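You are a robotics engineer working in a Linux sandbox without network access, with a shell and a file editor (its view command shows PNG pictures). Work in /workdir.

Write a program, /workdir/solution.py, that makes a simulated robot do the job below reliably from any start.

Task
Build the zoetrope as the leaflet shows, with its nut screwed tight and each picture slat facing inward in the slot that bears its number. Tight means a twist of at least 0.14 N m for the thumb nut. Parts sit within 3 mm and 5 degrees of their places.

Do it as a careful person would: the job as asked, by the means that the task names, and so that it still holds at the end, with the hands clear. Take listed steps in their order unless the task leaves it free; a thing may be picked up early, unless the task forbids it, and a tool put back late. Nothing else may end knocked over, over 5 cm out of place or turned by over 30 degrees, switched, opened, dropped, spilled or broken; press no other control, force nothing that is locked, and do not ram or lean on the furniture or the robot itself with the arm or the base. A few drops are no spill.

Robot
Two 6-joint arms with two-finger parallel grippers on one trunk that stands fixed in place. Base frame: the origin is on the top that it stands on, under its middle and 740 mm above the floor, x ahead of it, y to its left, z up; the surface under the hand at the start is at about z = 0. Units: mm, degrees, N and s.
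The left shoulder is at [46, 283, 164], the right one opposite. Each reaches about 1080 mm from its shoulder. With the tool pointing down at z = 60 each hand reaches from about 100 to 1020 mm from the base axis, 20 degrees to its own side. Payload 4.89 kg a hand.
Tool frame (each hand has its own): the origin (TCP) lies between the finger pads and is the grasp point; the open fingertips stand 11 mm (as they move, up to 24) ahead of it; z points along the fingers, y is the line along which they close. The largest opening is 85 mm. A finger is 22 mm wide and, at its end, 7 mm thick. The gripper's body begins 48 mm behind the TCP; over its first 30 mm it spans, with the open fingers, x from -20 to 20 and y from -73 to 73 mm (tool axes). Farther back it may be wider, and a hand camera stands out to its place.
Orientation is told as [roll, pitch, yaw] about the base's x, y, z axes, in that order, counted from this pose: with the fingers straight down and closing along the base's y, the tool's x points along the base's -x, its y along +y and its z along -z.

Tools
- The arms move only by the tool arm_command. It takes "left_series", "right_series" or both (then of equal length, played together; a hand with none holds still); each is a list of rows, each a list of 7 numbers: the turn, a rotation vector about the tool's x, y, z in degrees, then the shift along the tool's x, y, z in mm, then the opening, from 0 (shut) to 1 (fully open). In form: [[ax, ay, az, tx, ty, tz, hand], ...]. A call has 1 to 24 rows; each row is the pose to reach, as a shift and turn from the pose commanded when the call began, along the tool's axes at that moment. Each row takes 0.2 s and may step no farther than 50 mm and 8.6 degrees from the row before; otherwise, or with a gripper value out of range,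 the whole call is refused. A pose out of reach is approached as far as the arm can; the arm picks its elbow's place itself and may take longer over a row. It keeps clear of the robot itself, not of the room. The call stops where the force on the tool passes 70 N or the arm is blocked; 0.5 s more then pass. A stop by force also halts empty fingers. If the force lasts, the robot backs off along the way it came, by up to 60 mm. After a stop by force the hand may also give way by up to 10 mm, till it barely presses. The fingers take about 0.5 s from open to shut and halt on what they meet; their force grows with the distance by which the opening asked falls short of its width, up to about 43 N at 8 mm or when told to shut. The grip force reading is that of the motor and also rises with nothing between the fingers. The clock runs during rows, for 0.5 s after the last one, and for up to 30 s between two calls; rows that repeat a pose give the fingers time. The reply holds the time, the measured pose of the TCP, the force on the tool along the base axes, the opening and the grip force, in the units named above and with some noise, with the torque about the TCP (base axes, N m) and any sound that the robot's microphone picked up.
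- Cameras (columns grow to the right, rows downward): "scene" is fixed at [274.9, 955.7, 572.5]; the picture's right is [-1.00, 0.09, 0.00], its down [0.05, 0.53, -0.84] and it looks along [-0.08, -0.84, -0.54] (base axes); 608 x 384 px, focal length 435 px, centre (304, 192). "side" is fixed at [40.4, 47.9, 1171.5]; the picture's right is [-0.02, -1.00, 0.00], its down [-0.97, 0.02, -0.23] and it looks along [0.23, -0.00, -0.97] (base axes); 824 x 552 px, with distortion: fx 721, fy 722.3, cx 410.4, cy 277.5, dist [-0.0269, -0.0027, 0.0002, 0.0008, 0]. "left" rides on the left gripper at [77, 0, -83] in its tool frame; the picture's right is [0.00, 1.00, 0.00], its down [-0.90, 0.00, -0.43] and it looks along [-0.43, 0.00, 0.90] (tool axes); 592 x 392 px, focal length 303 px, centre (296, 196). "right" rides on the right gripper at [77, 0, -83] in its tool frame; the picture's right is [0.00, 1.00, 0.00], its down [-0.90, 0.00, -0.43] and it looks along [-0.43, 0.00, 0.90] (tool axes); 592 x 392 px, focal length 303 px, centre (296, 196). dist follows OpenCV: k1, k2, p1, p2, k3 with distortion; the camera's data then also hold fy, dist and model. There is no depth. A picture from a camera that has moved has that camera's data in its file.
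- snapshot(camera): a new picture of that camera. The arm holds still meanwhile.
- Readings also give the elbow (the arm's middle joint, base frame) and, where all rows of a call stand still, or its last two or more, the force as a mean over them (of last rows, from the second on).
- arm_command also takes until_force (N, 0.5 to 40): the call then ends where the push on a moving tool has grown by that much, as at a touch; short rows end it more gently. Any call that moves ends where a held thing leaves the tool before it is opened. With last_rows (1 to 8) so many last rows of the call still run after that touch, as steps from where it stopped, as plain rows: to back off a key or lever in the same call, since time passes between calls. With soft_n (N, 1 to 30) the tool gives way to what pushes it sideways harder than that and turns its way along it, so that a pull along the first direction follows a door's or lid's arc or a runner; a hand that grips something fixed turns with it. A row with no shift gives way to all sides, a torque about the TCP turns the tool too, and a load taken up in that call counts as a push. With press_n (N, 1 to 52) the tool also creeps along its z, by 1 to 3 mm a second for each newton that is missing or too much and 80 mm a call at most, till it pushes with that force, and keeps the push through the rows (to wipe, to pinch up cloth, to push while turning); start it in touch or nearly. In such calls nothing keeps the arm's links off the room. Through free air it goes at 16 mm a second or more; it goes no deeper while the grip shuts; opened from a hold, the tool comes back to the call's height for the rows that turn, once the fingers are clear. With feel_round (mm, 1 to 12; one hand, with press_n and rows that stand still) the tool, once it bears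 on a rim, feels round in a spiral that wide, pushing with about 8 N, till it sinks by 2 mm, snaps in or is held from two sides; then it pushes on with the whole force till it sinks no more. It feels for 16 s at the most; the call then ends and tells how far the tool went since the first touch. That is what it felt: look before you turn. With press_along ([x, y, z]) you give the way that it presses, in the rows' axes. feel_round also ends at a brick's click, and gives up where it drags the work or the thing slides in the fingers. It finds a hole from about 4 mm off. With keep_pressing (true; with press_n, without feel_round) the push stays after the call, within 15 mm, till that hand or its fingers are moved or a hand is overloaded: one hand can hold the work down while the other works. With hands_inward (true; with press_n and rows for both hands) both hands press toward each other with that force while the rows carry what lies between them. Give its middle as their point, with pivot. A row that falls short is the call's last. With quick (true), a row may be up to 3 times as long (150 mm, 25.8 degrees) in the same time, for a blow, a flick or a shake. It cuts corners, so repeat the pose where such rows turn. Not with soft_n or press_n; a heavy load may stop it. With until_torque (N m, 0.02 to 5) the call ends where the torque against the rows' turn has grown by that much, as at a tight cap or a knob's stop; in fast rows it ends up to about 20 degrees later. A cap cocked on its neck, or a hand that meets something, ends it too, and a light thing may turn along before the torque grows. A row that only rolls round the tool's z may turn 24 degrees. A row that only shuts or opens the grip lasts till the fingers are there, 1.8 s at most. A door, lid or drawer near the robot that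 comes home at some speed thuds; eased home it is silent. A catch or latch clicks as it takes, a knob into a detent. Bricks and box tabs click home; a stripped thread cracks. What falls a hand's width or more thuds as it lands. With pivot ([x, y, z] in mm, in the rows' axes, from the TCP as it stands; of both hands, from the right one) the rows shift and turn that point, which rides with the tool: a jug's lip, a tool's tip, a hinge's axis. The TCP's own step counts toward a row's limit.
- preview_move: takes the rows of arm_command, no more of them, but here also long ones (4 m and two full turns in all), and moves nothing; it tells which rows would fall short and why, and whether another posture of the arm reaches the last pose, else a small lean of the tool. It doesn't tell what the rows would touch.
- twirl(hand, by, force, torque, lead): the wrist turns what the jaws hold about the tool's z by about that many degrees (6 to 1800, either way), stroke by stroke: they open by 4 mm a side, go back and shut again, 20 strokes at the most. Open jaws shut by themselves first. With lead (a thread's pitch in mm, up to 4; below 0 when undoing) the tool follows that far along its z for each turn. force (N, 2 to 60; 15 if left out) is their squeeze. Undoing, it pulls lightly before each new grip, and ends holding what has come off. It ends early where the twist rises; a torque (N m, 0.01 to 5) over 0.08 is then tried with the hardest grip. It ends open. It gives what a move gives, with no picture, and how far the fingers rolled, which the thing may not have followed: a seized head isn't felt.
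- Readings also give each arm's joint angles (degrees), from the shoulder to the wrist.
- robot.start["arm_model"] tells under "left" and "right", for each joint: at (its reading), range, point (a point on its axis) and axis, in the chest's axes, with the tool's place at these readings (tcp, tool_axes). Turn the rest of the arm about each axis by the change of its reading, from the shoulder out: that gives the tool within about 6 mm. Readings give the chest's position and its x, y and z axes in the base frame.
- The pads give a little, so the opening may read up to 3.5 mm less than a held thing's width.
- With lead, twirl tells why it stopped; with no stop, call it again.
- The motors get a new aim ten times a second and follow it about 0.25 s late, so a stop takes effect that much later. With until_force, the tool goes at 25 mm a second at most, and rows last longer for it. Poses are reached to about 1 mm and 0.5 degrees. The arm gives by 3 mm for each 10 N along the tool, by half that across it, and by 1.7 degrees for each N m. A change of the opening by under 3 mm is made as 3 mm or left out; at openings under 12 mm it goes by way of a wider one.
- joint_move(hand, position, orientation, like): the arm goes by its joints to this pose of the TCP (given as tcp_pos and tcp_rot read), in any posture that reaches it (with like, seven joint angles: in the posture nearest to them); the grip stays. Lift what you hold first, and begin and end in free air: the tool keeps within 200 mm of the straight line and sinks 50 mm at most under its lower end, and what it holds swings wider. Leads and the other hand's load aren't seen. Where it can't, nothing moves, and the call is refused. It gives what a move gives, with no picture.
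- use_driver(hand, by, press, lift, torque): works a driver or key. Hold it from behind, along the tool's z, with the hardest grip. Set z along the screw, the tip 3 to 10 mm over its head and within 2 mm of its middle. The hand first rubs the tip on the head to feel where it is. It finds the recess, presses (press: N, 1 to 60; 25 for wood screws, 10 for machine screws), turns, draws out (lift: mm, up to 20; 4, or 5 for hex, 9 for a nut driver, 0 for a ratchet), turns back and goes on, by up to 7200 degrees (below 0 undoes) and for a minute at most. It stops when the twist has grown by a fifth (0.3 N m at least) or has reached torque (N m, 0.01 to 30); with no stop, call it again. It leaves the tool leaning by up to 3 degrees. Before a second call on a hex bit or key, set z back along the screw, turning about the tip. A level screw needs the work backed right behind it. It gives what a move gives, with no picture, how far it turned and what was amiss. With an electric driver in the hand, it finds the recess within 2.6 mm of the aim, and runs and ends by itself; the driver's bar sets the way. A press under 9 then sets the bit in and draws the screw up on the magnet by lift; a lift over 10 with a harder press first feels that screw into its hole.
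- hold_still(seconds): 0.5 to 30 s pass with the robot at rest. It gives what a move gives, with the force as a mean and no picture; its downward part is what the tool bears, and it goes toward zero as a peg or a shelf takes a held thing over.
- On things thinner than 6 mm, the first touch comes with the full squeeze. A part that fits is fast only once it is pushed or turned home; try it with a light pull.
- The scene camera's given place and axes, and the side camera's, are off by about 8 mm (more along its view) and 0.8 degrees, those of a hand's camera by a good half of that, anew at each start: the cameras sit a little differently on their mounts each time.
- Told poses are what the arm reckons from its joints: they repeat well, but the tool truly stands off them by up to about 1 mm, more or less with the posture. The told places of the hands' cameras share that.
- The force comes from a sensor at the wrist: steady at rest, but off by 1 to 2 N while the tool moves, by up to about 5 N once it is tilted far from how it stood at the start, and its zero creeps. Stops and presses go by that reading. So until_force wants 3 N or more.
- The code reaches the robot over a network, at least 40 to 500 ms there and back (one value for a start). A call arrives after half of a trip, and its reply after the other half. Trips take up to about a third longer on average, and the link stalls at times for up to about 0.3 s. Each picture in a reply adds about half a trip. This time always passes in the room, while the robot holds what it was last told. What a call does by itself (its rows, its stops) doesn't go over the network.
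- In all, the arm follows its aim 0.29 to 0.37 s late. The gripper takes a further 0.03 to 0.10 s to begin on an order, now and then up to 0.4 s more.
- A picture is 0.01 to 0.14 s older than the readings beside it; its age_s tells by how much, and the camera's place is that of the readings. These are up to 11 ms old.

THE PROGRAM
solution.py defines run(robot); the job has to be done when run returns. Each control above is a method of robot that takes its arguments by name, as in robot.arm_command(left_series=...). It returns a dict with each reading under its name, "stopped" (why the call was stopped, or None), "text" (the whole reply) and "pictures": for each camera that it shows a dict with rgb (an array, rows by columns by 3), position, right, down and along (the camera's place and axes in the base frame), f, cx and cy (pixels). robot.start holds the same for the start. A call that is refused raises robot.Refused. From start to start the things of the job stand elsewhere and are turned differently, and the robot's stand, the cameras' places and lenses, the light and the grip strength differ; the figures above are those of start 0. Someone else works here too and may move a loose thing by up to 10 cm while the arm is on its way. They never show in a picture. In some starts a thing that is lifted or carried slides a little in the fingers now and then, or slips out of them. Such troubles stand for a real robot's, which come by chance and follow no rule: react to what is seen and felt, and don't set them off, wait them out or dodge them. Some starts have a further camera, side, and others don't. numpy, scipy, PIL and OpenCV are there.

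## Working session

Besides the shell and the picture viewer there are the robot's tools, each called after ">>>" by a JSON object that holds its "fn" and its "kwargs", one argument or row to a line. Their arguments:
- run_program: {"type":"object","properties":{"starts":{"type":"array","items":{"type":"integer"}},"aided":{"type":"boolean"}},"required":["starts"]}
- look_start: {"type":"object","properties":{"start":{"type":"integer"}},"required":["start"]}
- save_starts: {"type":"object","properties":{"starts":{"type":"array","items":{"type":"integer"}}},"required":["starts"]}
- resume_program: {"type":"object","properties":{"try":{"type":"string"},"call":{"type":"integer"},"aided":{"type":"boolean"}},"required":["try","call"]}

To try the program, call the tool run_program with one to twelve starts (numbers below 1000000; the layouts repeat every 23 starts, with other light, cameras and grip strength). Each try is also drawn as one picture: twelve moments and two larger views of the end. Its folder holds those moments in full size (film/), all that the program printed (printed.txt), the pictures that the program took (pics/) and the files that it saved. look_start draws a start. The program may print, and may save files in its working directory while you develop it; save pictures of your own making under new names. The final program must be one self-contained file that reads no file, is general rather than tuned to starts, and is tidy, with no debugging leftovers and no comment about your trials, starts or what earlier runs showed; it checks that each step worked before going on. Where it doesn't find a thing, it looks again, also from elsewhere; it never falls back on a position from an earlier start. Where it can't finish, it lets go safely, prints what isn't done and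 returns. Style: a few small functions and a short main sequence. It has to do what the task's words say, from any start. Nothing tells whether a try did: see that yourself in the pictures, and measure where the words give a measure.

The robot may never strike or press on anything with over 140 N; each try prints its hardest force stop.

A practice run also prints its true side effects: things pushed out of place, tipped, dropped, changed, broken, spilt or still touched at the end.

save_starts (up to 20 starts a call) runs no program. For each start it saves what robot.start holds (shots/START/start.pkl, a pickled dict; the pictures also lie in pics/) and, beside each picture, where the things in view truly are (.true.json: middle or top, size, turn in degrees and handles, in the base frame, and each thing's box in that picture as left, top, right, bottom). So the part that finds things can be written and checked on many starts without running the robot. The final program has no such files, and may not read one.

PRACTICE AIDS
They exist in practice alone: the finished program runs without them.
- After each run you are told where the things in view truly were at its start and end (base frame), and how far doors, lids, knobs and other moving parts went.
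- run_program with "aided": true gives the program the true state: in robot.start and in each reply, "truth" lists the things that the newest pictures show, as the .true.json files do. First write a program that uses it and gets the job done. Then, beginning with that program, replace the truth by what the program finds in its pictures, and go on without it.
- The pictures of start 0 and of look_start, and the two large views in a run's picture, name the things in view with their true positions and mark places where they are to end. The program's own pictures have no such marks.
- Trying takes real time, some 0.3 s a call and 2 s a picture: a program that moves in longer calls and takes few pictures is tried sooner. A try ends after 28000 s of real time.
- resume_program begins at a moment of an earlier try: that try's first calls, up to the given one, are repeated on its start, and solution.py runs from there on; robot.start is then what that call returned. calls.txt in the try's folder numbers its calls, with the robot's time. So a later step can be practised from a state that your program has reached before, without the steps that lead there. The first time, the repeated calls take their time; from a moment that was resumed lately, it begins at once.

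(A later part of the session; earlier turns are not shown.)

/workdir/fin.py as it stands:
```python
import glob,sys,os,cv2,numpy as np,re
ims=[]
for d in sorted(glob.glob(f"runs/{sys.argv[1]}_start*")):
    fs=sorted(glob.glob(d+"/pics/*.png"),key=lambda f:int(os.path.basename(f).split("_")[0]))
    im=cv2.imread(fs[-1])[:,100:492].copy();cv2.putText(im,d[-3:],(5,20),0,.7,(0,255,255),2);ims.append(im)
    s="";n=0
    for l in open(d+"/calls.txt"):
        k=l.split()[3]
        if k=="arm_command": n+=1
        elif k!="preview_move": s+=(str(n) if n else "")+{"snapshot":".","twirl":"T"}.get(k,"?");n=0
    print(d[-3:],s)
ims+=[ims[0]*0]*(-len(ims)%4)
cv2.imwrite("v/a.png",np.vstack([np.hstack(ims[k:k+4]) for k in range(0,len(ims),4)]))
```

View /workdir/v/a.png

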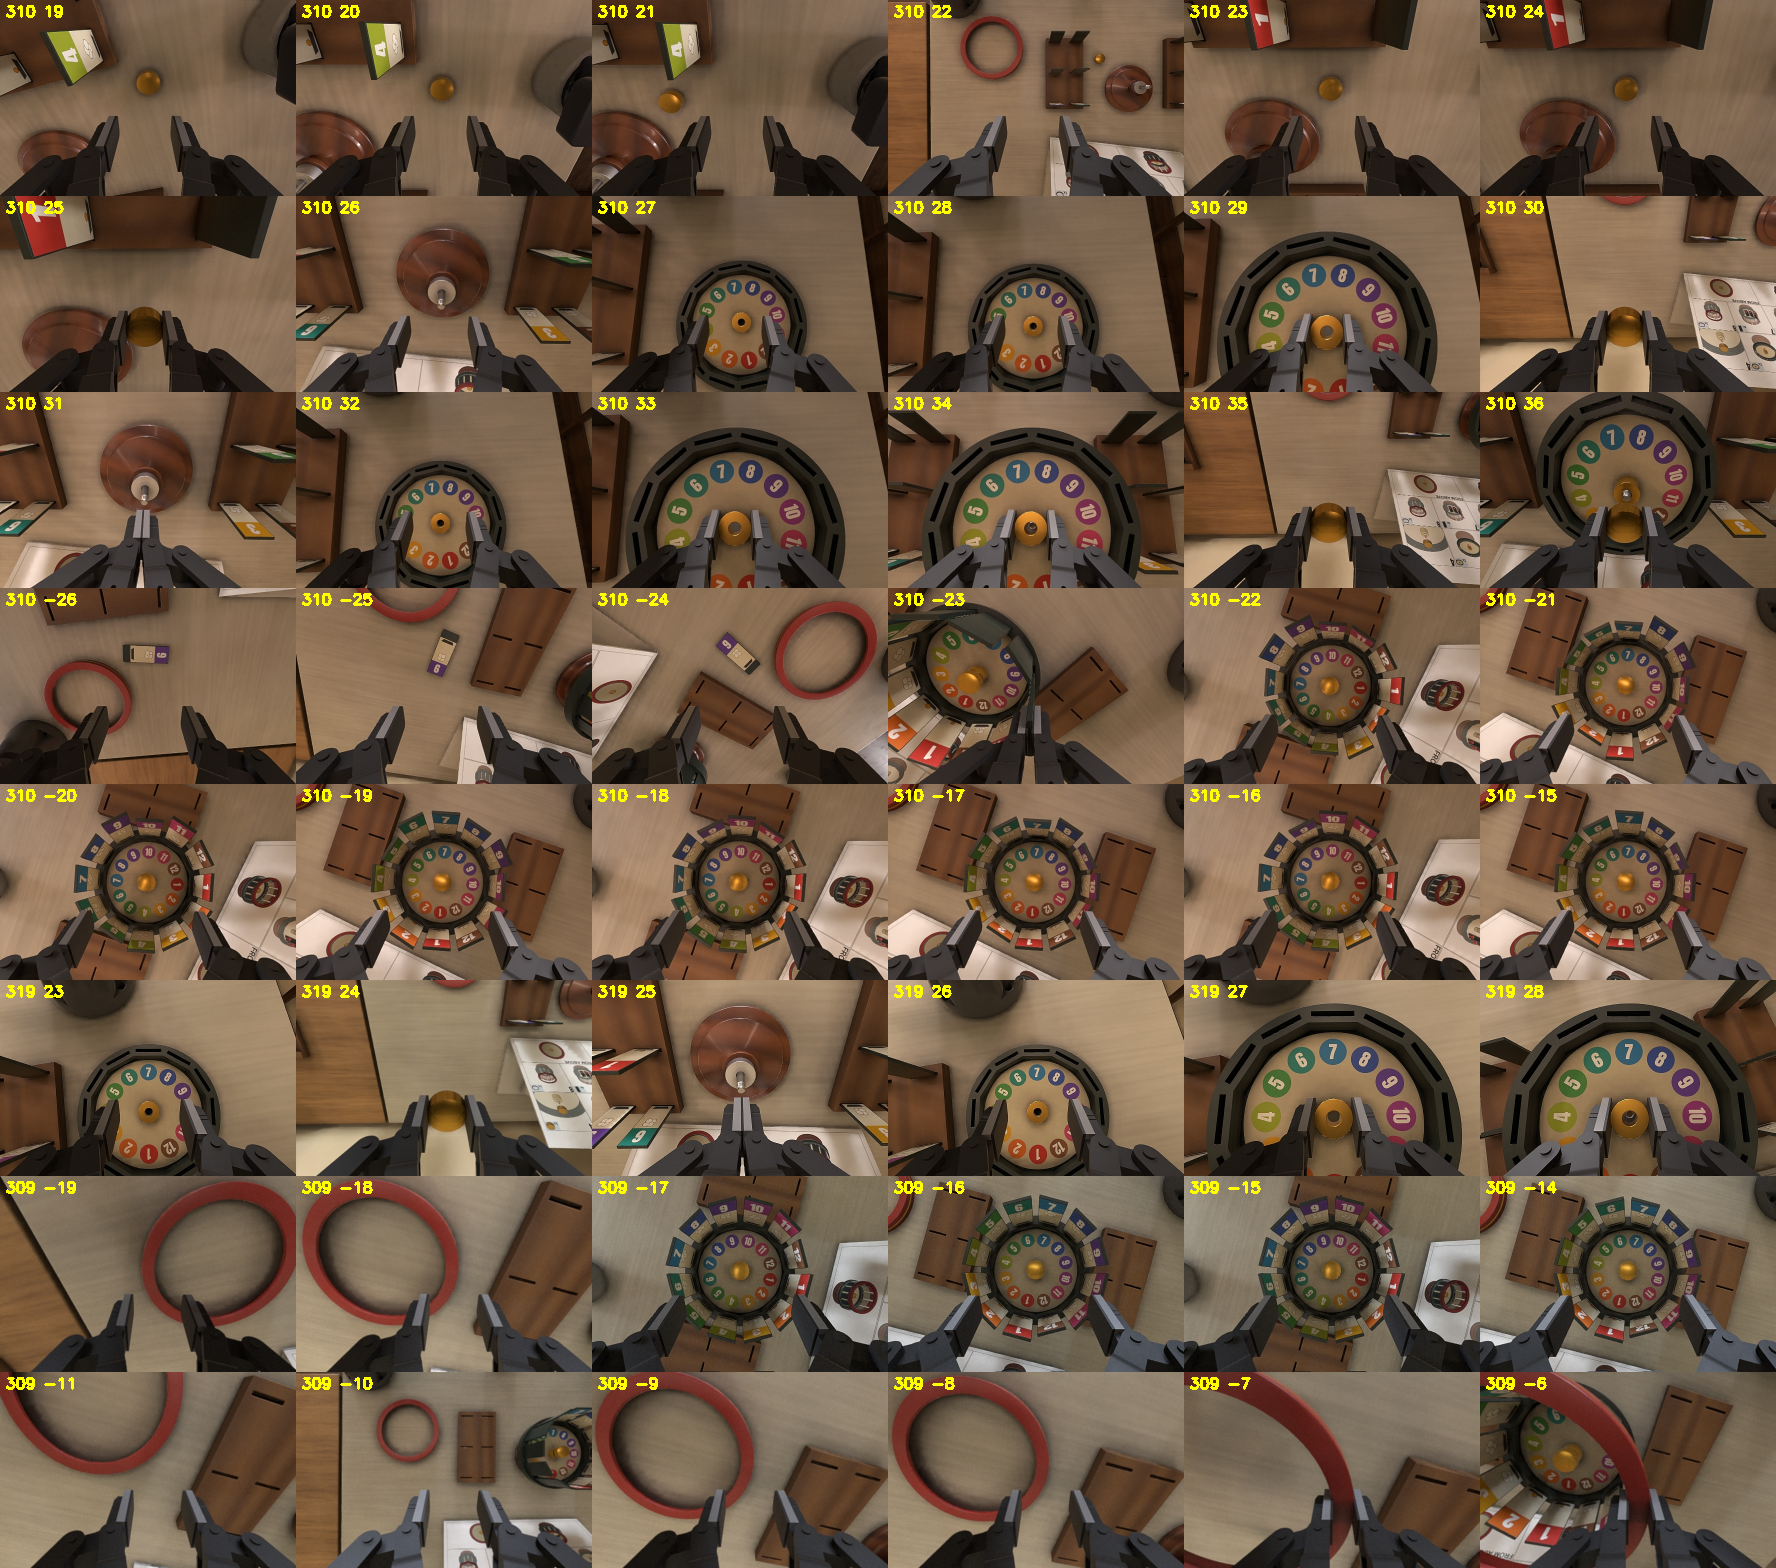

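>>> {"fn": "run_program", "kwargs": {
  "starts": [321,322,323,324,325,326,327,328,329,330,331]
}}

```text
start 321: the program ran to its end; ended at 1713 s after 1270 calls; force stops 0; side effects: none; picture: runs/085_start321/film.png
truly, at the start (base frame, mm): zoetrope foot middle [301.0, 67.0, 50.0], turned -85.0 degrees; steel collar middle [164.0, 69.0, 7.0], turned -103.0 degrees; slotted drum middle [337.0, 468.0, 13.0], turned -61.0 degrees; picture slat middle [265.0, -96.0, 53.0], turned -90.0 degrees; picture slat middle [170.0, 216.0, 53.0], turned -90.0 degrees; picture slat middle [360.0, 216.0, 53.0], turned -90.0 degrees; picture slat middle [170.0, -96.0, 53.0], turned -90.0 degrees; picture slat middle [265.0, 216.0, 53.0], turned -90.0 degrees; picture slat middle [360.0, -96.0, 53.0], turned -90.0 degrees; picture slat middle [170.0, 280.0, 53.0], turned -90.0 degrees; picture slat middle [265.0, -160.0, 53.0], turned -90.0 degrees; picture slat middle [360.0, -160.0, 53.0], turned -90.0 degrees; picture slat middle [265.0, 280.0, 53.0], turned -90.0 degrees; picture slat middle [170.0, -160.0, 53.0], turned -90.0 degrees; picture slat middle [360.0, 280.0, 53.0], turned -90.0 degrees; red hoop middle [347.0, -331.0, 10.0], turned -68.0 degrees
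truly, at the end (base frame, mm): zoetrope foot middle [301.0, 67.0, 50.0], turned -86.0 degrees; steel collar middle [301.0, 66.0, 57.0], turned -104.0 degrees; slotted drum middle [301.0, 67.0, 77.0], turned -62.0 degrees; picture slat middle [377.0, 107.0, 118.0], turned -62.0 degrees; picture slat middle [387.0, 64.0, 118.0], turned -92.0 degrees; picture slat middle [374.0, 22.0, 118.0], turned -122.0 degrees; picture slat middle [341.0, -8.0, 118.0], turned -152.0 degrees; picture slat middle [299.0, -19.0, 118.0], turned 178.0 degrees; picture slat middle [256.0, -6.0, 118.0], turned 148.0 degrees; picture slat middle [226.0, 27.0, 118.0], turned 118.0 degrees; picture slat middle [215.0, 70.0, 118.0], turned 88.0 degrees; picture slat middle [228.0, 112.0, 118.0], turned 58.0 degrees; picture slat middle [261.0, 143.0, 118.0], turned 28.0 degrees; picture slat middle [304.0, 153.0, 118.0], turned -2.0 degrees; picture slat middle [347.0, 140.0, 118.0], turned -32.0 degrees; red hoop middle [301.0, 68.0, 159.0], turned -53.0 degrees

start 322: the program ran to its end; ended at 1180 s after 1000 calls; force stops 0; side effects: none; picture: runs/085_start322/film.png
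truly, at the start (base frame, mm): zoetrope foot middle [294.0, 30.0, 50.0], turned -105.0 degrees; steel collar middle [145.0, 112.0, 7.0], turned -75.0 degrees; slotted drum middle [313.0, 429.0, 13.0], turned -96.0 degrees; picture slat middle [265.0, -96.0, 53.0], turned -90.0 degrees; picture slat middle [170.0, 216.0, 53.0], turned -90.0 degrees; picture slat middle [360.0, 216.0, 53.0], turned -90.0 degrees; picture slat middle [170.0, -96.0, 53.0], turned -90.0 degrees; picture slat middle [265.0, 216.0, 53.0], turned -90.0 degrees; picture slat middle [360.0, -96.0, 53.0], turned -90.0 degrees; picture slat middle [170.0, 280.0, 53.0], turned -90.0 degrees; picture slat middle [265.0, -160.0, 53.0], turned -90.0 degrees; picture slat middle [360.0, -160.0, 53.0], turned -90.0 degrees; picture slat middle [265.0, 280.0, 53.0], turned -90.0 degrees; picture slat middle [170.0, -160.0, 53.0], turned -90.0 degrees; picture slat middle [360.0, 280.0, 53.0], turned -90.0 degrees; red hoop middle [286.0, -341.0, 10.0], turned -62.0 degrees
truly, at the end (base frame, mm): zoetrope foot middle [293.0, 29.0, 50.0], turned -105.0 degrees; steel collar middle [294.0, 28.0, 57.0], turned -75.0 degrees; slotted drum middle [293.0, 29.0, 77.0], turned -105.0 degrees; picture slat middle [376.0, 7.0, 118.0], turned -105.0 degrees; picture slat middle [353.0, -31.0, 118.0], turned -135.0 degrees; picture slat middle [316.0, -54.0, 118.0], turned -165.0 degrees; picture slat middle [271.0, -54.0, 118.0], turned 165.0 degrees; picture slat middle [233.0, -32.0, 118.0], turned 135.0 degrees; picture slat middle [211.0, 6.0, 118.0], turned 105.0 degrees; picture slat middle [212.0, 51.0, 118.0], turned 75.0 degrees; picture slat middle [232.0, 90.0, 118.0], turned 45.0 degrees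; picture slat middle [271.0, 112.0, 118.0], turned 15.0 degrees; picture slat middle [315.0, 112.0, 118.0], turned -15.0 degrees; picture slat middle [354.0, 89.0, 118.0], turned -45.0 degrees; picture slat middle [376.0, 51.0, 118.0], turned -75.0 degrees; red hoop middle [294.0, 29.0, 159.0], turned -63.0 degrees

start 323: the program ran to its end; ended at 1307 s after 1054 calls; force stops 0; side effects: none; picture: runs/085_start323/film.png
truly, at the start (base frame, mm): zoetrope foot middle [293.0, 63.0, 50.0], turned -102.0 degrees; steel collar middle [106.0, 98.0, 7.0], turned -120.0 degrees; slotted drum middle [257.0, 464.0, 13.0], turned -120.0 degrees; picture slat middle [265.0, -96.0, 53.0], turned -90.0 degrees; picture slat middle [170.0, 216.0, 53.0], turned -90.0 degrees; picture slat middle [360.0, 216.0, 53.0], turned -90.0 degrees; picture slat middle [170.0, -96.0, 53.0], turned -90.0 degrees; picture slat middle [265.0, 216.0, 53.0], turned -90.0 degrees; picture slat middle [360.0, -96.0, 53.0], turned -90.0 degrees; picture slat middle [170.0, 280.0, 53.0], turned -90.0 degrees; picture slat middle [265.0, -160.0, 53.0], turned -90.0 degrees; picture slat middle [360.0, -160.0, 53.0], turned -90.0 degrees; picture slat middle [265.0, 280.0, 53.0], turned -90.0 degrees; picture slat middle [170.0, -160.0, 53.0], turned -90.0 degrees; picture slat middle [360.0, 280.0, 53.0], turned -90.0 degrees; red hoop middle [266.0, -344.0, 10.0], turned -92.0 degrees
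truly, at the end (base frame, mm): zoetrope foot middle [211.0, 99.0, 50.0], turned -101.0 degrees; steel collar middle [211.0, 100.0, 57.0], turned -120.0 degrees; slotted drum middle [212.0, 99.0, 77.0], turned -121.0 degrees; picture slat middle [285.0, 56.0, 118.0], turned -121.0 degrees; picture slat middle [254.0, 24.0, 118.0], turned -151.0 degrees; picture slat middle [210.0, 14.0, 118.0], turned 179.0 degrees; picture slat middle [168.0, 26.0, 118.0], turned 149.0 degrees; picture slat middle [137.0, 58.0, 118.0], turned 119.0 degrees; picture slat middle [126.0, 101.0, 118.0], turned 89.0 degrees; picture slat middle [138.0, 144.0, 118.0], turned 59.0 degrees; picture slat middle [169.0, 175.0, 118.0], turned 29.0 degrees; picture slat middle [213.0, 185.0, 118.0], turned -1.0 degrees; picture slat middle [256.0, 173.0, 118.0], turned -31.0 degrees; picture slat middle [287.0, 141.0, 118.0], turned -61.0 degrees; picture slat middle [298.0, 98.0, 118.0], turned -91.0 degrees; red hoop middle [212.0, 99.0, 159.0], turned -82.0 degrees

start 324: the program ran to its end; ended at 1293 s after 874 calls; force stops 0; side effects: none; picture: runs/085_start324/film.png
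truly, at the start (base frame, mm): zoetrope foot middle [358.0, 108.0, 50.0], turned -90.0 degrees; steel collar middle [205.0, 120.0, 7.0], turned -103.0 degrees; slotted drum middle [275.0, 488.0, 13.0], turned -104.0 degrees; picture slat middle [315.0, -46.0, 53.0], turned -90.0 degrees; picture slat middle [220.0, 266.0, 53.0], turned -90.0 degrees; picture slat middle [410.0, 266.0, 53.0], turned -90.0 degrees; picture slat middle [220.0, -46.0, 53.0], turned -90.0 degrees; picture slat middle [315.0, 266.0, 53.0], turned -90.0 degrees; picture slat middle [410.0, -46.0, 53.0], turned -90.0 degrees; picture slat middle [220.0, 330.0, 53.0], turned -90.0 degrees; picture slat middle [315.0, -110.0, 53.0], turned -90.0 degrees; picture slat middle [410.0, -110.0, 53.0], turned -90.0 degrees; picture slat middle [315.0, 330.0, 53.0], turned -90.0 degrees; picture slat middle [220.0, -110.0, 53.0], turned -90.0 degrees; picture slat middle [410.0, 330.0, 53.0], turned -90.0 degrees; red hoop middle [231.0, -279.0, 10.0], turned -88.0 degrees
truly, at the end (base frame, mm): zoetrope foot middle [358.0, 108.0, 50.0], turned -90.0 degrees; steel collar middle [359.0, 107.0, 57.0], turned -103.0 degrees; slotted drum middle [358.0, 108.0, 77.0], turned -106.0 degrees; picture slat middle [441.0, 85.0, 118.0], turned -106.0 degrees; picture slat middle [417.0, 47.0, 118.0], turned -136.0 degrees; picture slat middle [379.0, 25.0, 118.0], turned -166.0 degrees; picture slat middle [335.0, 25.0, 118.0], turned 164.0 degrees; picture slat middle [296.0, 48.0, 118.0], turned 134.0 degrees; picture slat middle [274.0, 87.0, 118.0], turned 104.0 degrees; picture slat middle [275.0, 132.0, 118.0], turned 74.0 degrees; picture slat middle [299.0, 169.0, 118.0], turned 44.0 degrees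; picture slat middle [337.0, 192.0, 118.0], turned 14.0 degrees; picture slat middle [382.0, 191.0, 118.0], turned -16.0 degrees; picture slat middle [420.0, 168.0, 118.0], turned -46.0 degrees; picture slat middle [441.0, 129.0, 118.0], turned -76.0 degrees; red hoop middle [358.0, 109.0, 159.0], turned -88.0 degrees

start 325: the program ran to its end; ended at 1103 s after 945 calls; force stops 0; side effects: none; picture: runs/085_start325/film.png
truly, at the start (base frame, mm): zoetrope foot middle [322.0, 113.0, 50.0], turned -85.0 degrees; steel collar middle [191.0, 178.0, 7.0], turned -70.0 degrees; slotted drum middle [275.0, 469.0, 13.0], turned -88.0 degrees; picture slat middle [315.0, -46.0, 53.0], turned -90.0 degrees; picture slat middle [220.0, 266.0, 53.0], turned -90.0 degrees; picture slat middle [410.0, 266.0, 53.0], turned -90.0 degrees; picture slat middle [220.0, -46.0, 53.0], turned -90.0 degrees; picture slat middle [315.0, 266.0, 53.0], turned -90.0 degrees; picture slat middle [410.0, -46.0, 53.0], turned -90.0 degrees; picture slat middle [220.0, 330.0, 53.0], turned -90.0 degrees; picture slat middle [315.0, -110.0, 53.0], turned -90.0 degrees; picture slat middle [410.0, -110.0, 53.0], turned -90.0 degrees; picture slat middle [315.0, 330.0, 53.0], turned -90.0 degrees; picture slat middle [220.0, -110.0, 53.0], turned -90.0 degrees; picture slat middle [410.0, 330.0, 53.0], turned -90.0 degrees; red hoop middle [203.0, -257.0, 10.0], turned -89.0 degrees
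truly, at the end (base frame, mm): zoetrope foot middle [321.0, 112.0, 50.0], turned -85.0 degrees; steel collar middle [321.0, 112.0, 57.0], turned -71.0 degrees; slotted drum middle [322.0, 112.0, 77.0], turned -91.0 degrees; picture slat middle [406.0, 111.0, 118.0], turned -91.0 degrees; picture slat middle [395.0, 67.0, 118.0], turned -121.0 degrees; picture slat middle [363.0, 37.0, 118.0], turned -151.0 degrees; picture slat middle [320.0, 26.0, 118.0], turned 179.0 degrees; picture slat middle [277.0, 39.0, 118.0], turned 149.0 degrees; picture slat middle [246.0, 70.0, 118.0], turned 119.0 degrees; picture slat middle [236.0, 114.0, 118.0], turned 89.0 degrees; picture slat middle [248.0, 157.0, 118.0], turned 59.0 degrees; picture slat middle [280.0, 187.0, 118.0], turned 29.0 degrees; picture slat middle [324.0, 198.0, 118.0], turned -1.0 degrees; picture slat middle [366.0, 185.0, 118.0], turned -31.0 degrees; picture slat middle [397.0, 153.0, 118.0], turned -61.0 degrees; red hoop middle [322.0, 111.0, 159.0], turned -89.0 degrees

start 326: the program ran to its end; ended at 1689 s after 1067 calls; force stops 0; side effects: none; picture: runs/085_start326/film.png
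truly, at the start (base frame, mm): zoetrope foot middle [342.0, 132.0, 50.0], turned -81.0 degrees; steel collar middle [164.0, 91.0, 7.0], turned -91.0 degrees; slotted drum middle [258.0, 490.0, 13.0], turned -96.0 degrees; picture slat middle [315.0, -46.0, 53.0], turned -90.0 degrees; picture slat middle [220.0, 266.0, 53.0], turned -90.0 degrees; picture slat middle [410.0, 266.0, 53.0], turned -90.0 degrees; picture slat middle [220.0, -46.0, 53.0], turned -90.0 degrees; picture slat middle [315.0, 266.0, 53.0], turned -90.0 degrees; picture slat middle [410.0, -46.0, 53.0], turned -90.0 degrees; picture slat middle [220.0, 330.0, 53.0], turned -90.0 degrees; picture slat middle [315.0, -110.0, 53.0], turned -90.0 degrees; picture slat middle [410.0, -110.0, 53.0], turned -90.0 degrees; picture slat middle [315.0, 330.0, 53.0], turned -90.0 degrees; picture slat middle [220.0, -110.0, 53.0], turned -90.0 degrees; picture slat middle [410.0, 330.0, 53.0], turned -90.0 degrees; red hoop middle [353.0, -303.0, 10.0], turned -102.0 degrees
truly, at the end (base frame, mm): zoetrope foot middle [341.0, 131.0, 50.0], turned -81.0 degrees; steel collar middle [342.0, 131.0, 57.0], turned -91.0 degrees; slotted drum middle [342.0, 131.0, 77.0], turned -105.0 degrees; picture slat middle [425.0, 110.0, 118.0], turned -104.0 degrees; picture slat middle [403.0, 71.0, 118.0], turned -135.0 degrees; picture slat middle [365.0, 48.0, 118.0], turned -165.0 degrees; picture slat middle [320.0, 48.0, 118.0], turned 166.0 degrees; picture slat middle [281.0, 70.0, 118.0], turned 135.0 degrees; picture slat middle [259.0, 109.0, 118.0], turned 105.0 degrees; picture slat middle [259.0, 153.0, 118.0], turned 75.0 degrees; picture slat middle [281.0, 192.0, 118.0], turned 45.0 degrees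; picture slat middle [320.0, 214.0, 118.0], turned 15.0 degrees; picture slat middle [364.0, 215.0, 118.0], turned -15.0 degrees; picture slat middle [403.0, 192.0, 118.0], turned -44.0 degrees; picture slat middle [425.0, 154.0, 118.0], turned -75.0 degrees; red hoop middle [341.0, 131.0, 159.0], turned -102.0 degrees

start 327: the program ran to its end; ended at 1429 s after 1115 calls; force stops 0; side effects: none; picture: runs/085_start327/film.png
truly, at the start (base frame, mm): zoetrope foot middle [331.0, 78.0, 50.0], turned -99.0 degrees; steel collar middle [140.0, 112.0, 7.0], turned -86.0 degrees; slotted drum middle [421.0, 515.0, 13.0], turned -94.0 degrees; picture slat middle [315.0, -46.0, 53.0], turned -90.0 degrees; picture slat middle [220.0, 266.0, 53.0], turned -90.0 degrees; picture slat middle [410.0, 266.0, 53.0], turned -90.0 degrees; picture slat middle [220.0, -46.0, 53.0], turned -90.0 degrees; picture slat middle [315.0, 266.0, 53.0], turned -90.0 degrees; picture slat middle [410.0, -46.0, 53.0], turned -90.0 degrees; picture slat middle [220.0, 330.0, 53.0], turned -90.0 degrees; picture slat middle [315.0, -110.0, 53.0], turned -90.0 degrees; picture slat middle [410.0, -110.0, 53.0], turned -90.0 degrees; picture slat middle [315.0, 330.0, 53.0], turned -90.0 degrees; picture slat middle [220.0, -110.0, 53.0], turned -90.0 degrees; picture slat middle [410.0, 330.0, 53.0], turned -90.0 degrees; red hoop middle [237.0, -264.0, 10.0], turned -101.0 degrees
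truly, at the end (base frame, mm): zoetrope foot middle [331.0, 77.0, 50.0], turned -99.0 degrees; steel collar middle [331.0, 77.0, 57.0], turned -87.0 degrees; slotted drum middle [331.0, 78.0, 77.0], turned -91.0 degrees; picture slat middle [417.0, 76.0, 118.0], turned -91.0 degrees; picture slat middle [405.0, 33.0, 118.0], turned -121.0 degrees; picture slat middle [373.0, 3.0, 118.0], turned -151.0 degrees; picture slat middle [329.0, -8.0, 118.0], turned 179.0 degrees; picture slat middle [287.0, 6.0, 118.0], turned 149.0 degrees; picture slat middle [256.0, 37.0, 118.0], turned 119.0 degrees; picture slat middle [246.0, 80.0, 118.0], turned 89.0 degrees; picture slat middle [258.0, 122.0, 118.0], turned 59.0 degrees; picture slat middle [290.0, 153.0, 118.0], turned 29.0 degrees; picture slat middle [333.0, 164.0, 118.0], turned -1.0 degrees; picture slat middle [376.0, 151.0, 118.0], turned -32.0 degrees; picture slat middle [407.0, 119.0, 118.0], turned -61.0 degrees; red hoop middle [332.0, 78.0, 159.0], turned -100.0 degrees

start 328: the program ran to its end; ended at 1786 s after 1080 calls; force stops 0; side effects: none; picture: runs/085_start328/film.png
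truly, at the start (base frame, mm): zoetrope foot middle [296.0, 66.0, 50.0], turned -72.0 degrees; steel collar middle [128.0, 89.0, 7.0], turned -79.0 degrees; slotted drum middle [276.0, 429.0, 13.0], turned -94.0 degrees; picture slat middle [265.0, -96.0, 53.0], turned -90.0 degrees; picture slat middle [170.0, 216.0, 53.0], turned -90.0 degrees; picture slat middle [360.0, 216.0, 53.0], turned -90.0 degrees; picture slat middle [170.0, -96.0, 53.0], turned -90.0 degrees; picture slat middle [265.0, 216.0, 53.0], turned -90.0 degrees; picture slat middle [360.0, -96.0, 53.0], turned -90.0 degrees; picture slat middle [170.0, 280.0, 53.0], turned -90.0 degrees; picture slat middle [265.0, -160.0, 53.0], turned -90.0 degrees; picture slat middle [360.0, -160.0, 53.0], turned -90.0 degrees; picture slat middle [265.0, 280.0, 53.0], turned -90.0 degrees; picture slat middle [170.0, -160.0, 53.0], turned -90.0 degrees; picture slat middle [360.0, 280.0, 53.0], turned -90.0 degrees; red hoop middle [317.0, -342.0, 10.0], turned -125.0 degrees
truly, at the end (base frame, mm): zoetrope foot middle [296.0, 65.0, 50.0], turned -72.0 degrees; steel collar middle [296.0, 65.0, 57.0], turned -77.0 degrees; slotted drum middle [296.0, 65.0, 77.0], turned -92.0 degrees; picture slat middle [383.0, 63.0, 118.0], turned -92.0 degrees; picture slat middle [369.0, 20.0, 118.0], turned -122.0 degrees; picture slat middle [337.0, -10.0, 118.0], turned -152.0 degrees; picture slat middle [293.0, -21.0, 118.0], turned 178.0 degrees; picture slat middle [251.0, -8.0, 118.0], turned 148.0 degrees; picture slat middle [220.0, 25.0, 118.0], turned 118.0 degrees; picture slat middle [210.0, 68.0, 118.0], turned 88.0 degrees; picture slat middle [223.0, 110.0, 118.0], turned 58.0 degrees;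 picture slat middle [255.0, 141.0, 118.0], turned 28.0 degrees; picture slat middle [299.0, 151.0, 118.0], turned -2.0 degrees; picture slat middle [341.0, 138.0, 118.0], turned -32.0 degrees; picture slat middle [372.0, 106.0, 118.0], turned -62.0 degrees; red hoop middle [296.0, 65.0, 159.0], turned -126.0 degrees

start 329: the program ran to its end; ended at 1237 s after 924 calls; force stops 0; side effects: none; picture: runs/085_start329/film.png
truly, at the start (base frame, mm): zoetrope foot middle [337.0, 130.0, 50.0], turned -104.0 degrees; steel collar middle [165.0, 145.0, 7.0], turned -56.0 degrees; slotted drum middle [260.0, 462.0, 13.0], turned -90.0 degrees; picture slat middle [315.0, -46.0, 53.0], turned -90.0 degrees; picture slat middle [220.0, 266.0, 53.0], turned -90.0 degrees; picture slat middle [410.0, 266.0, 53.0], turned -90.0 degrees; picture slat middle [220.0, -46.0, 53.0], turned -90.0 degrees; picture slat middle [315.0, 266.0, 53.0], turned -90.0 degrees; picture slat middle [410.0, -46.0, 53.0], turned -90.0 degrees; picture slat middle [220.0, 330.0, 53.0], turned -90.0 degrees; picture slat middle [315.0, -110.0, 53.0], turned -90.0 degrees; picture slat middle [410.0, -110.0, 53.0], turned -90.0 degrees; picture slat middle [315.0, 330.0, 53.0], turned -90.0 degrees; picture slat middle [220.0, -110.0, 53.0], turned -90.0 degrees; picture slat middle [410.0, 330.0, 53.0], turned -90.0 degrees; red hoop middle [373.0, -289.0, 10.0], turned -125.0 degrees
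truly, at the end (base frame, mm): zoetrope foot middle [336.0, 129.0, 50.0], turned -104.0 degrees; steel collar middle [336.0, 129.0, 57.0], turned -57.0 degrees; slotted drum middle [336.0, 129.0, 77.0], turned -89.0 degrees; picture slat middle [422.0, 131.0, 118.0], turned -89.0 degrees; picture slat middle [411.0, 88.0, 118.0], turned -119.0 degrees; picture slat middle [381.0, 56.0, 118.0], turned -149.0 degrees; picture slat middle [339.0, 43.0, 118.0], turned -179.0 degrees; picture slat middle [296.0, 54.0, 118.0], turned 151.0 degrees; picture slat middle [263.0, 84.0, 118.0], turned 121.0 degrees; picture slat middle [251.0, 127.0, 118.0], turned 91.0 degrees; picture slat middle [261.0, 170.0, 118.0], turned 61.0 degrees; picture slat middle [291.0, 203.0, 118.0], turned 31.0 degrees; picture slat middle [334.0, 215.0, 118.0], turned 1.0 degrees; picture slat middle [378.0, 204.0, 118.0], turned -29.0 degrees; picture slat middle [410.0, 174.0, 118.0], turned -59.0 degrees; red hoop middle [335.0, 129.0, 159.0], turned -125.0 degrees

start 330: the program ran to its end; ended at 1191 s after 898 calls; force stops 0; side effects: none; picture: runs/085_start330/film.png
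truly, at the start (base frame, mm): zoetrope foot middle [354.0, 140.0, 50.0], turned -103.0 degrees; steel collar middle [183.0, 82.0, 7.0], turned -92.0 degrees; slotted drum middle [275.0, 514.0, 13.0], turned -106.0 degrees; picture slat middle [315.0, -46.0, 53.0], turned -90.0 degrees; picture slat middle [220.0, 266.0, 53.0], turned -90.0 degrees; picture slat middle [410.0, 266.0, 53.0], turned -90.0 degrees; picture slat middle [220.0, -46.0, 53.0], turned -90.0 degrees; picture slat middle [315.0, 266.0, 53.0], turned -90.0 degrees; picture slat middle [410.0, -46.0, 53.0], turned -90.0 degrees; picture slat middle [220.0, 330.0, 53.0], turned -90.0 degrees; picture slat middle [315.0, -110.0, 53.0], turned -90.0 degrees; picture slat middle [410.0, -110.0, 53.0], turned -90.0 degrees; picture slat middle [315.0, 330.0, 53.0], turned -90.0 degrees; picture slat middle [220.0, -110.0, 53.0], turned -90.0 degrees; picture slat middle [410.0, 330.0, 53.0], turned -90.0 degrees; red hoop middle [319.0, -291.0, 10.0], turned -101.0 degrees
truly, at the end (base frame, mm): zoetrope foot middle [353.0, 139.0, 50.0], turned -103.0 degrees; steel collar middle [354.0, 139.0, 57.0], turned -91.0 degrees; slotted drum middle [353.0, 139.0, 77.0], turned -105.0 degrees; picture slat middle [436.0, 116.0, 118.0], turned -105.0 degrees; picture slat middle [415.0, 78.0, 118.0], turned -135.0 degrees; picture slat middle [376.0, 55.0, 118.0], turned -165.0 degrees; picture slat middle [331.0, 55.0, 118.0], turned 165.0 degrees; picture slat middle [292.0, 77.0, 118.0], turned 135.0 degrees; picture slat middle [270.0, 116.0, 118.0], turned 105.0 degrees; picture slat middle [270.0, 161.0, 118.0], turned 75.0 degrees; picture slat middle [293.0, 198.0, 118.0], turned 45.0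 degrees; picture slat middle [331.0, 221.0, 118.0], turned 15.0 degrees; picture slat middle [375.0, 222.0, 118.0], turned -15.0 degrees; picture slat middle [414.0, 199.0, 118.0], turned -45.0 degrees; picture slat middle [436.0, 161.0, 118.0], turned -75.0 degrees; red hoop middle [354.0, 137.0, 159.0], turned -100.0 degrees

start 331: the program ran to its end; ended at 1305 s after 995 calls; force stops 0; side effects: none; picture: runs/085_start331/film.png
truly, at the start (base frame, mm): zoetrope foot middle [306.0, 37.0, 50.0], turned -110.0 degrees; steel collar middle [132.0, 89.0, 7.0], turned -62.0 degrees; slotted drum middle [287.0, 459.0, 13.0], turned -110.0 degrees; picture slat middle [265.0, -96.0, 53.0], turned -90.0 degrees; picture slat middle [170.0, 216.0, 53.0], turned -90.0 degrees; picture slat middle [360.0, 216.0, 53.0], turned -90.0 degrees; picture slat middle [170.0, -96.0, 53.0], turned -90.0 degrees; picture slat middle [265.0, 216.0, 53.0], turned -90.0 degrees; picture slat middle [360.0, -96.0, 53.0], turned -90.0 degrees; picture slat middle [170.0, 280.0, 53.0], turned -90.0 degrees; picture slat middle [265.0, -160.0, 53.0], turned -90.0 degrees; picture slat middle [360.0, -160.0, 53.0], turned -90.0 degrees; picture slat middle [265.0, 280.0, 53.0], turned -90.0 degrees; picture slat middle [170.0, -160.0, 53.0], turned -90.0 degrees; picture slat middle [360.0, 280.0, 53.0], turned -90.0 degrees; red hoop middle [276.0, -360.0, 10.0], turned -113.0 degrees
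truly, at the end (base frame, mm): zoetrope foot middle [257.0, 53.0, 50.0], turned -109.0 degrees; steel collar middle [257.0, 53.0, 57.0], turned -61.0 degrees; slotted drum middle [257.0, 53.0, 77.0], turned -105.0 degrees; picture slat middle [339.0, 31.0, 118.0], turned -105.0 degrees; picture slat middle [318.0, -8.0, 118.0], turned -136.0 degrees; picture slat middle [279.0, -30.0, 118.0], turned -165.0 degrees; picture slat middle [235.0, -30.0, 118.0], turned 165.0 degrees; picture slat middle [196.0, -8.0, 118.0], turned 135.0 degrees; picture slat middle [174.0, 31.0, 118.0], turned 105.0 degrees; picture slat middle [173.0, 75.0, 118.0], turned 75.0 degrees; picture slat middle [196.0, 114.0, 118.0], turned 45.0 degrees; picture slat middle [234.0, 136.0, 118.0], turned 15.0 degrees; picture slat middle [279.0, 136.0, 118.0], turned -15.0 degrees; picture slat middle [318.0, 114.0, 118.0], turned -45.0 degrees; picture slat middle [340.0, 75.0, 118.0], turned -75.0 degrees; red hoop middle [258.0, 53.0, 159.0], turned -113.0 degrees
```

```bash
cd /workdir; export OMP_NUM_THREADS=1; cmp solution.py final_v84.py && echo same; for f in runs/085_*/printed.txt; do echo "== $f"; cat $f; done; python3 fin.py 085
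```

```text
same
== runs/085_start321/printed.txt
== runs/085_start322/printed.txt
== runs/085_start323/printed.txt
== runs/085_start324/printed.txt
== runs/085_start325/printed.txt
== runs/085_start326/printed.txt
== runs/085_start327/printed.txt
== runs/085_start328/printed.txt
== runs/085_start329/printed.txt
== runs/085_start330/printed.txt
== runs/085_start331/printed.txt
321 4.2.3.1.1.2.1.2.1.4.1.1.2.1.2.1.4.1.8.3.7.3.16.6.4.2.1.5.2.5.4.3TTTT6.1.1.2.1.4.1.1.2.1.4.9.8.9.9.9.2.2.16.1.1.2.1.1.16.1.1.22.7.9.9.8.9.7.10.2.3.3.1.1.13.8.9.7.9.8.10.9.9.8.9.8.10.7.9.8.1.79.1.37.1.23.1.16.1.9.1.4.6.3.2.4.1.4.1.26.1.
322 4.2.3.1.1.2.1.2.1.4.1.1.2.1.2.1.4.9.4.6.6.4.2.1.5.2.5.4.3TTTT6.1.1.2.1.4.1.1.2.1.4.9.8.9.8.9.8.9.8.9.7.9.8.9.9.8.9.9.8.10.8.9.8.9.7.9.7.1.72.1.44.1.23.1.16.1.16.1.2.6.3.2.4.1.1.1.14.1.
323 4.2.3.1.1.1.1.2.1.2.1.4.1.1.2.1.2.1.4.1.8.3.6.1.5.5.2.1.6.2.5.4.3TTTT6.1.1.2.1.4.1.1.2.1.4.9.8.10.3.2.2.1.1.2.1.1.2.1.1.22.7.9.8.9.8.9.7.9.9.9.8.10.8.10.8.9.8.9.8.9.9.1.58.1.30.1.16.1.9.1.4.6.3.2.4.1.4.1.14.1.14.1.
324 4.2.2.1.1.2.1.2.1.4.1.1.2.1.2.1.4.9.4.6.6.4.2.1.5.2.5.4.3TTTT6.1.1.2.1.4.1.1.2.1.4.9.8.9.8.9.8.9.8.9.7.9.8.9.8.9.8.9.8.10.8.9.7.9.9.1.65.1.23.1.16.1.4.1.5.3.2.4.2.4.1.14.1.
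325 4.2.2.1.1.2.1.2.1.4.1.1.2.1.2.1.4.9.3.6.6.4.2.6.2.5.4.3TTTT6.1.1.2.1.4.1.1.2.1.4.10.9.9.8.9.8.9.8.9.7.9.8.9.8.10.8.9.8.10.8.9.7.9.9.1.58.1.37.1.23.1.16.1.16.1.9.1.4.1.5.3.2.4.1.4.1.
326 4.2.2.1.1.2.2.2.1.4.1.1.2.1.2.2.4.9.3.6.6.4.2.1.6.2.5.4.3TTTT6.1.1.2.1.4.1.1.2.1.4.9.8.9.8.9.8.9.8.9.7.10.8.9.8.10.8.9.8.10.8.9.7.9.9.1.58.1.37.1.23.1.16.1.16.1.9.1.4.1.5.3.2.4.1.4.1.39.1.14.1.14.1.
327 4.2.3.1.1.2.1.2.1.4.1.1.2.1.2.1.4.9.3.6.7.4.2.6.2.5.4.3TTTT6.1.1.2.1.4.1.1.2.2.4.10.9.9.8.9.8.9.8.9.16.9.8.9.8.9.9.10.8.11.8.9.7.9.9.1.65.1.37.1.30.1.30.1.23.2.23.1.23.1.4.6.3.2.4.1.4.1.14.1.14.1.
328 4.2.3.1.1.2.1.2.1.4.1.1.2.1.2.1.4.1.7.2.2.3.9.3.6.1.16.5.4.2.6.2.5.4.3TTTT6.1.1.2.1.4.1.1.2.1.4.9.8.9.8.9.17.9.8.9.7.9.8.9.8.10.9.9.14.9.11.8.9.7.9.9.1.58.1.30.1.23.1.23.1.4.6.3.2.4.2.4.1.38.1.14.1.
329 4.2.2.1.1.2.1.2.1.4.1.1.2.1.2.1.4.1.8.3.6.1.5.4.2.7.2.5.4.3TTTT6.1.1.2.1.4.1.1.2.1.4.10.9.9.8.9.8.9.8.9.7.10.8.9.8.10.8.9.8.10.8.9.7.9.9.1.79.1.37.1.23.1.4.6.3.2.4.1.4.1.14.1.
330 4.2.2.1.1.2.1.2.1.4.1.1.2.1.2.1.4.9.3.6.7.4.2.1.5.2.5.4.3TTTT6.1.1.2.1.4.1.1.2.2.4.9.8.9.8.9.8.9.8.9.7.10.8.9.8.10.8.9.8.9.8.9.7.9.9.1.65.1.30.1.16.1.4.6.3.2.4.1.4.1.26.1.
331 4.2.3.1.1.1.2.1.2.1.1.2.1.2.1.4.1.1.2.1.2.1.4.9.3.6.6.4.2.1.5.2.5.4.3TTTT6.1.1.2.1.4.1.2.2.1.4.9.8.9.8.9.8.9.8.9.7.9.8.9.8.9.8.9.8.9.8.9.8.9.9.1.72.1.30.2.9.1.16.1.4.6.3.2.4.1.4.1.14.1.26.1.
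```

View /workdir/v/a.png

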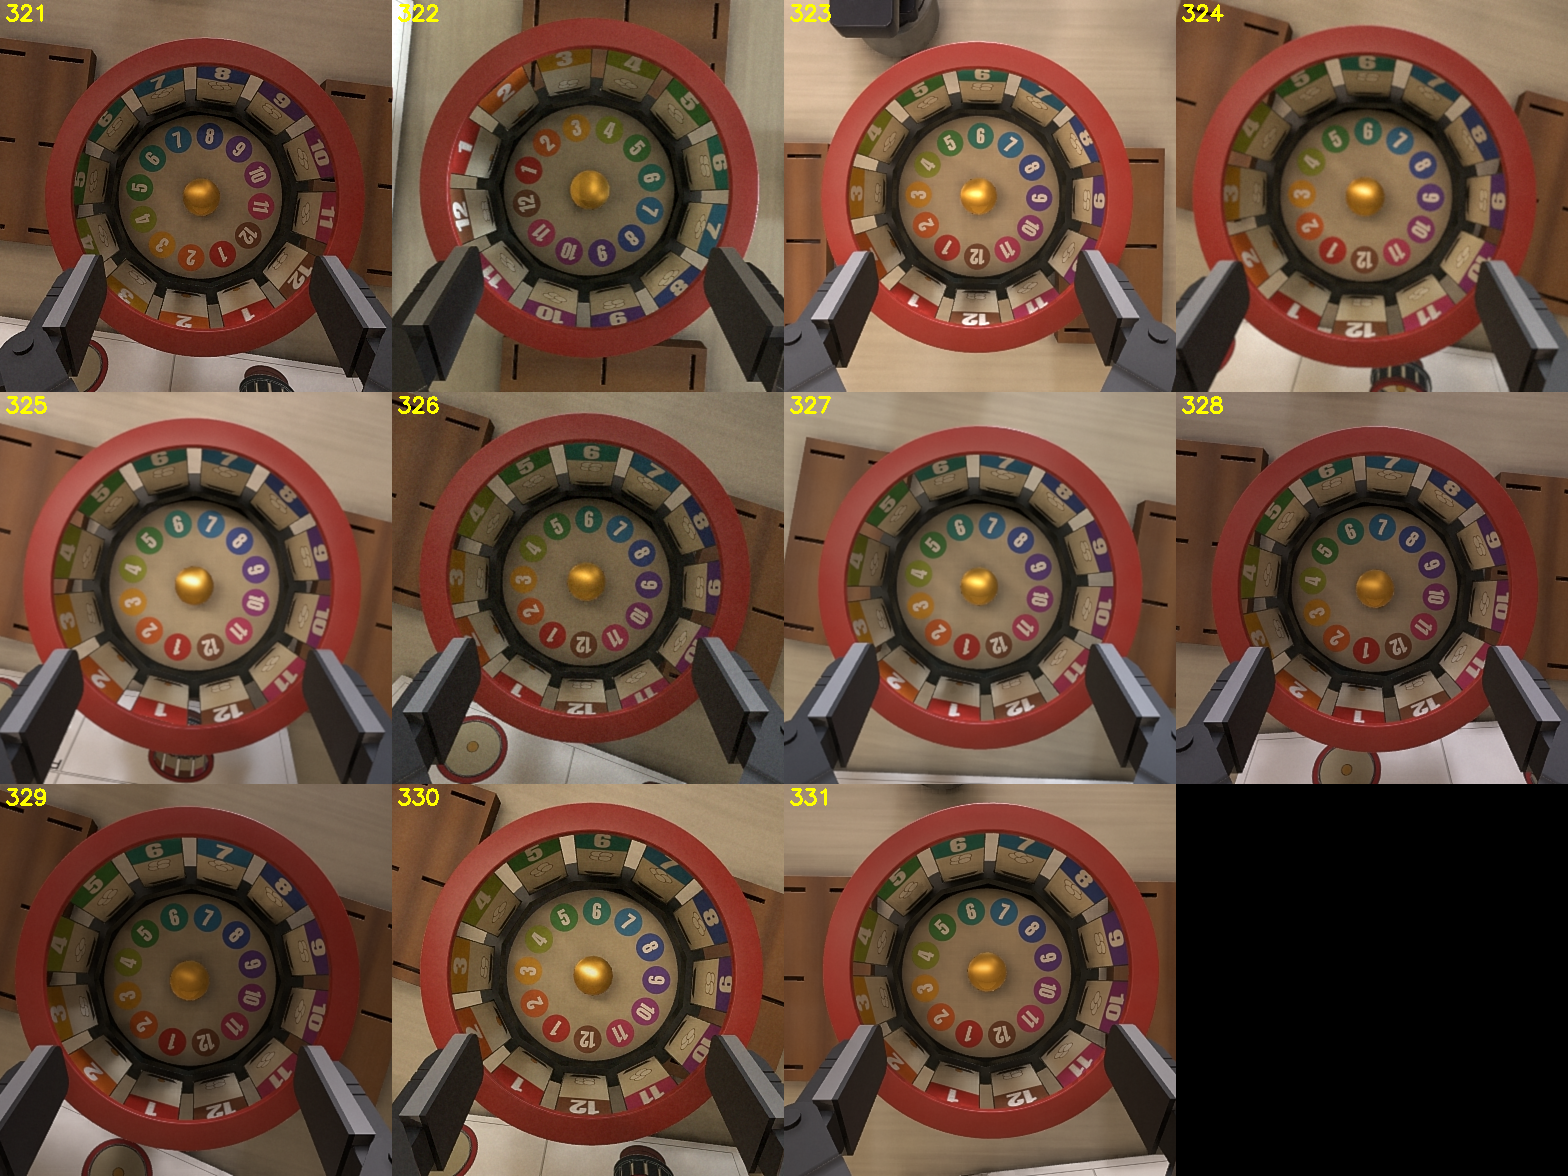

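```bash
cd /workdir; cat sn.py; cat fin.py; ls runs/085_start321; ls runs/085_start321/pics | wc -l
```

```text
import glob,sys,os,cv2,numpy as np
ims=[]
for a in sys.argv[1:]:
    run,ks=a.split(":");d=f"runs/{run}"
    fs=sorted((f for f in glob.glob(d+"/pics/*.png") if not os.path.basename(f).startswith("000_")),key=lambda f:int(os.path.basename(f).split("_")[0]))
    for k in ks.split(","):
        im=cv2.resize(cv2.imread(fs[int(k)]),(296,196),interpolation=cv2.INTER_AREA);cv2.putText(im,f"{run[-3:]} {k}",(5,16),0,.5,(0,255,255),2);ims.append(im)
ims+=[ims[0]*0]*(-len(ims)%6)
cv2.imwrite("v/a.png",np.vstack([np.hstack(ims[k:k+6]) for k in range(0,len(ims),6)]))
import glob,sys,os,cv2,numpy as np,re
ims=[]
for d in sorted(glob.glob(f"runs/{sys.argv[1]}_start*")):
    fs=sorted(glob.glob(d+"/pics/*.png"),key=lambda f:int(os.path.basename(f).split("_")[0]))
    im=cv2.imread(fs[-1])[:,100:492].copy();cv2.putText(im,d[-3:],(5,20),0,.7,(0,255,255),2);ims.append(im)
    s="";n=0
    for l in open(d+"/calls.txt"):
        k=l.split()[3]
        if k=="arm_command": n+=1
        elif k!="preview_move": s+=(str(n) if n else "")+{"snapshot":".","twirl":"T"}.get(k,"?");n=0
    print(d[-3:],s)
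ims+=[ims[0]*0]*(-len(ims)%4)
cv2.imwrite("v/a.png",np.vstack([np.hstack(ims[k:k+4]) for k in range(0,len(ims),4)]))
calls.txt
film
film.png
pics
printed.txt
solution.py
224
```

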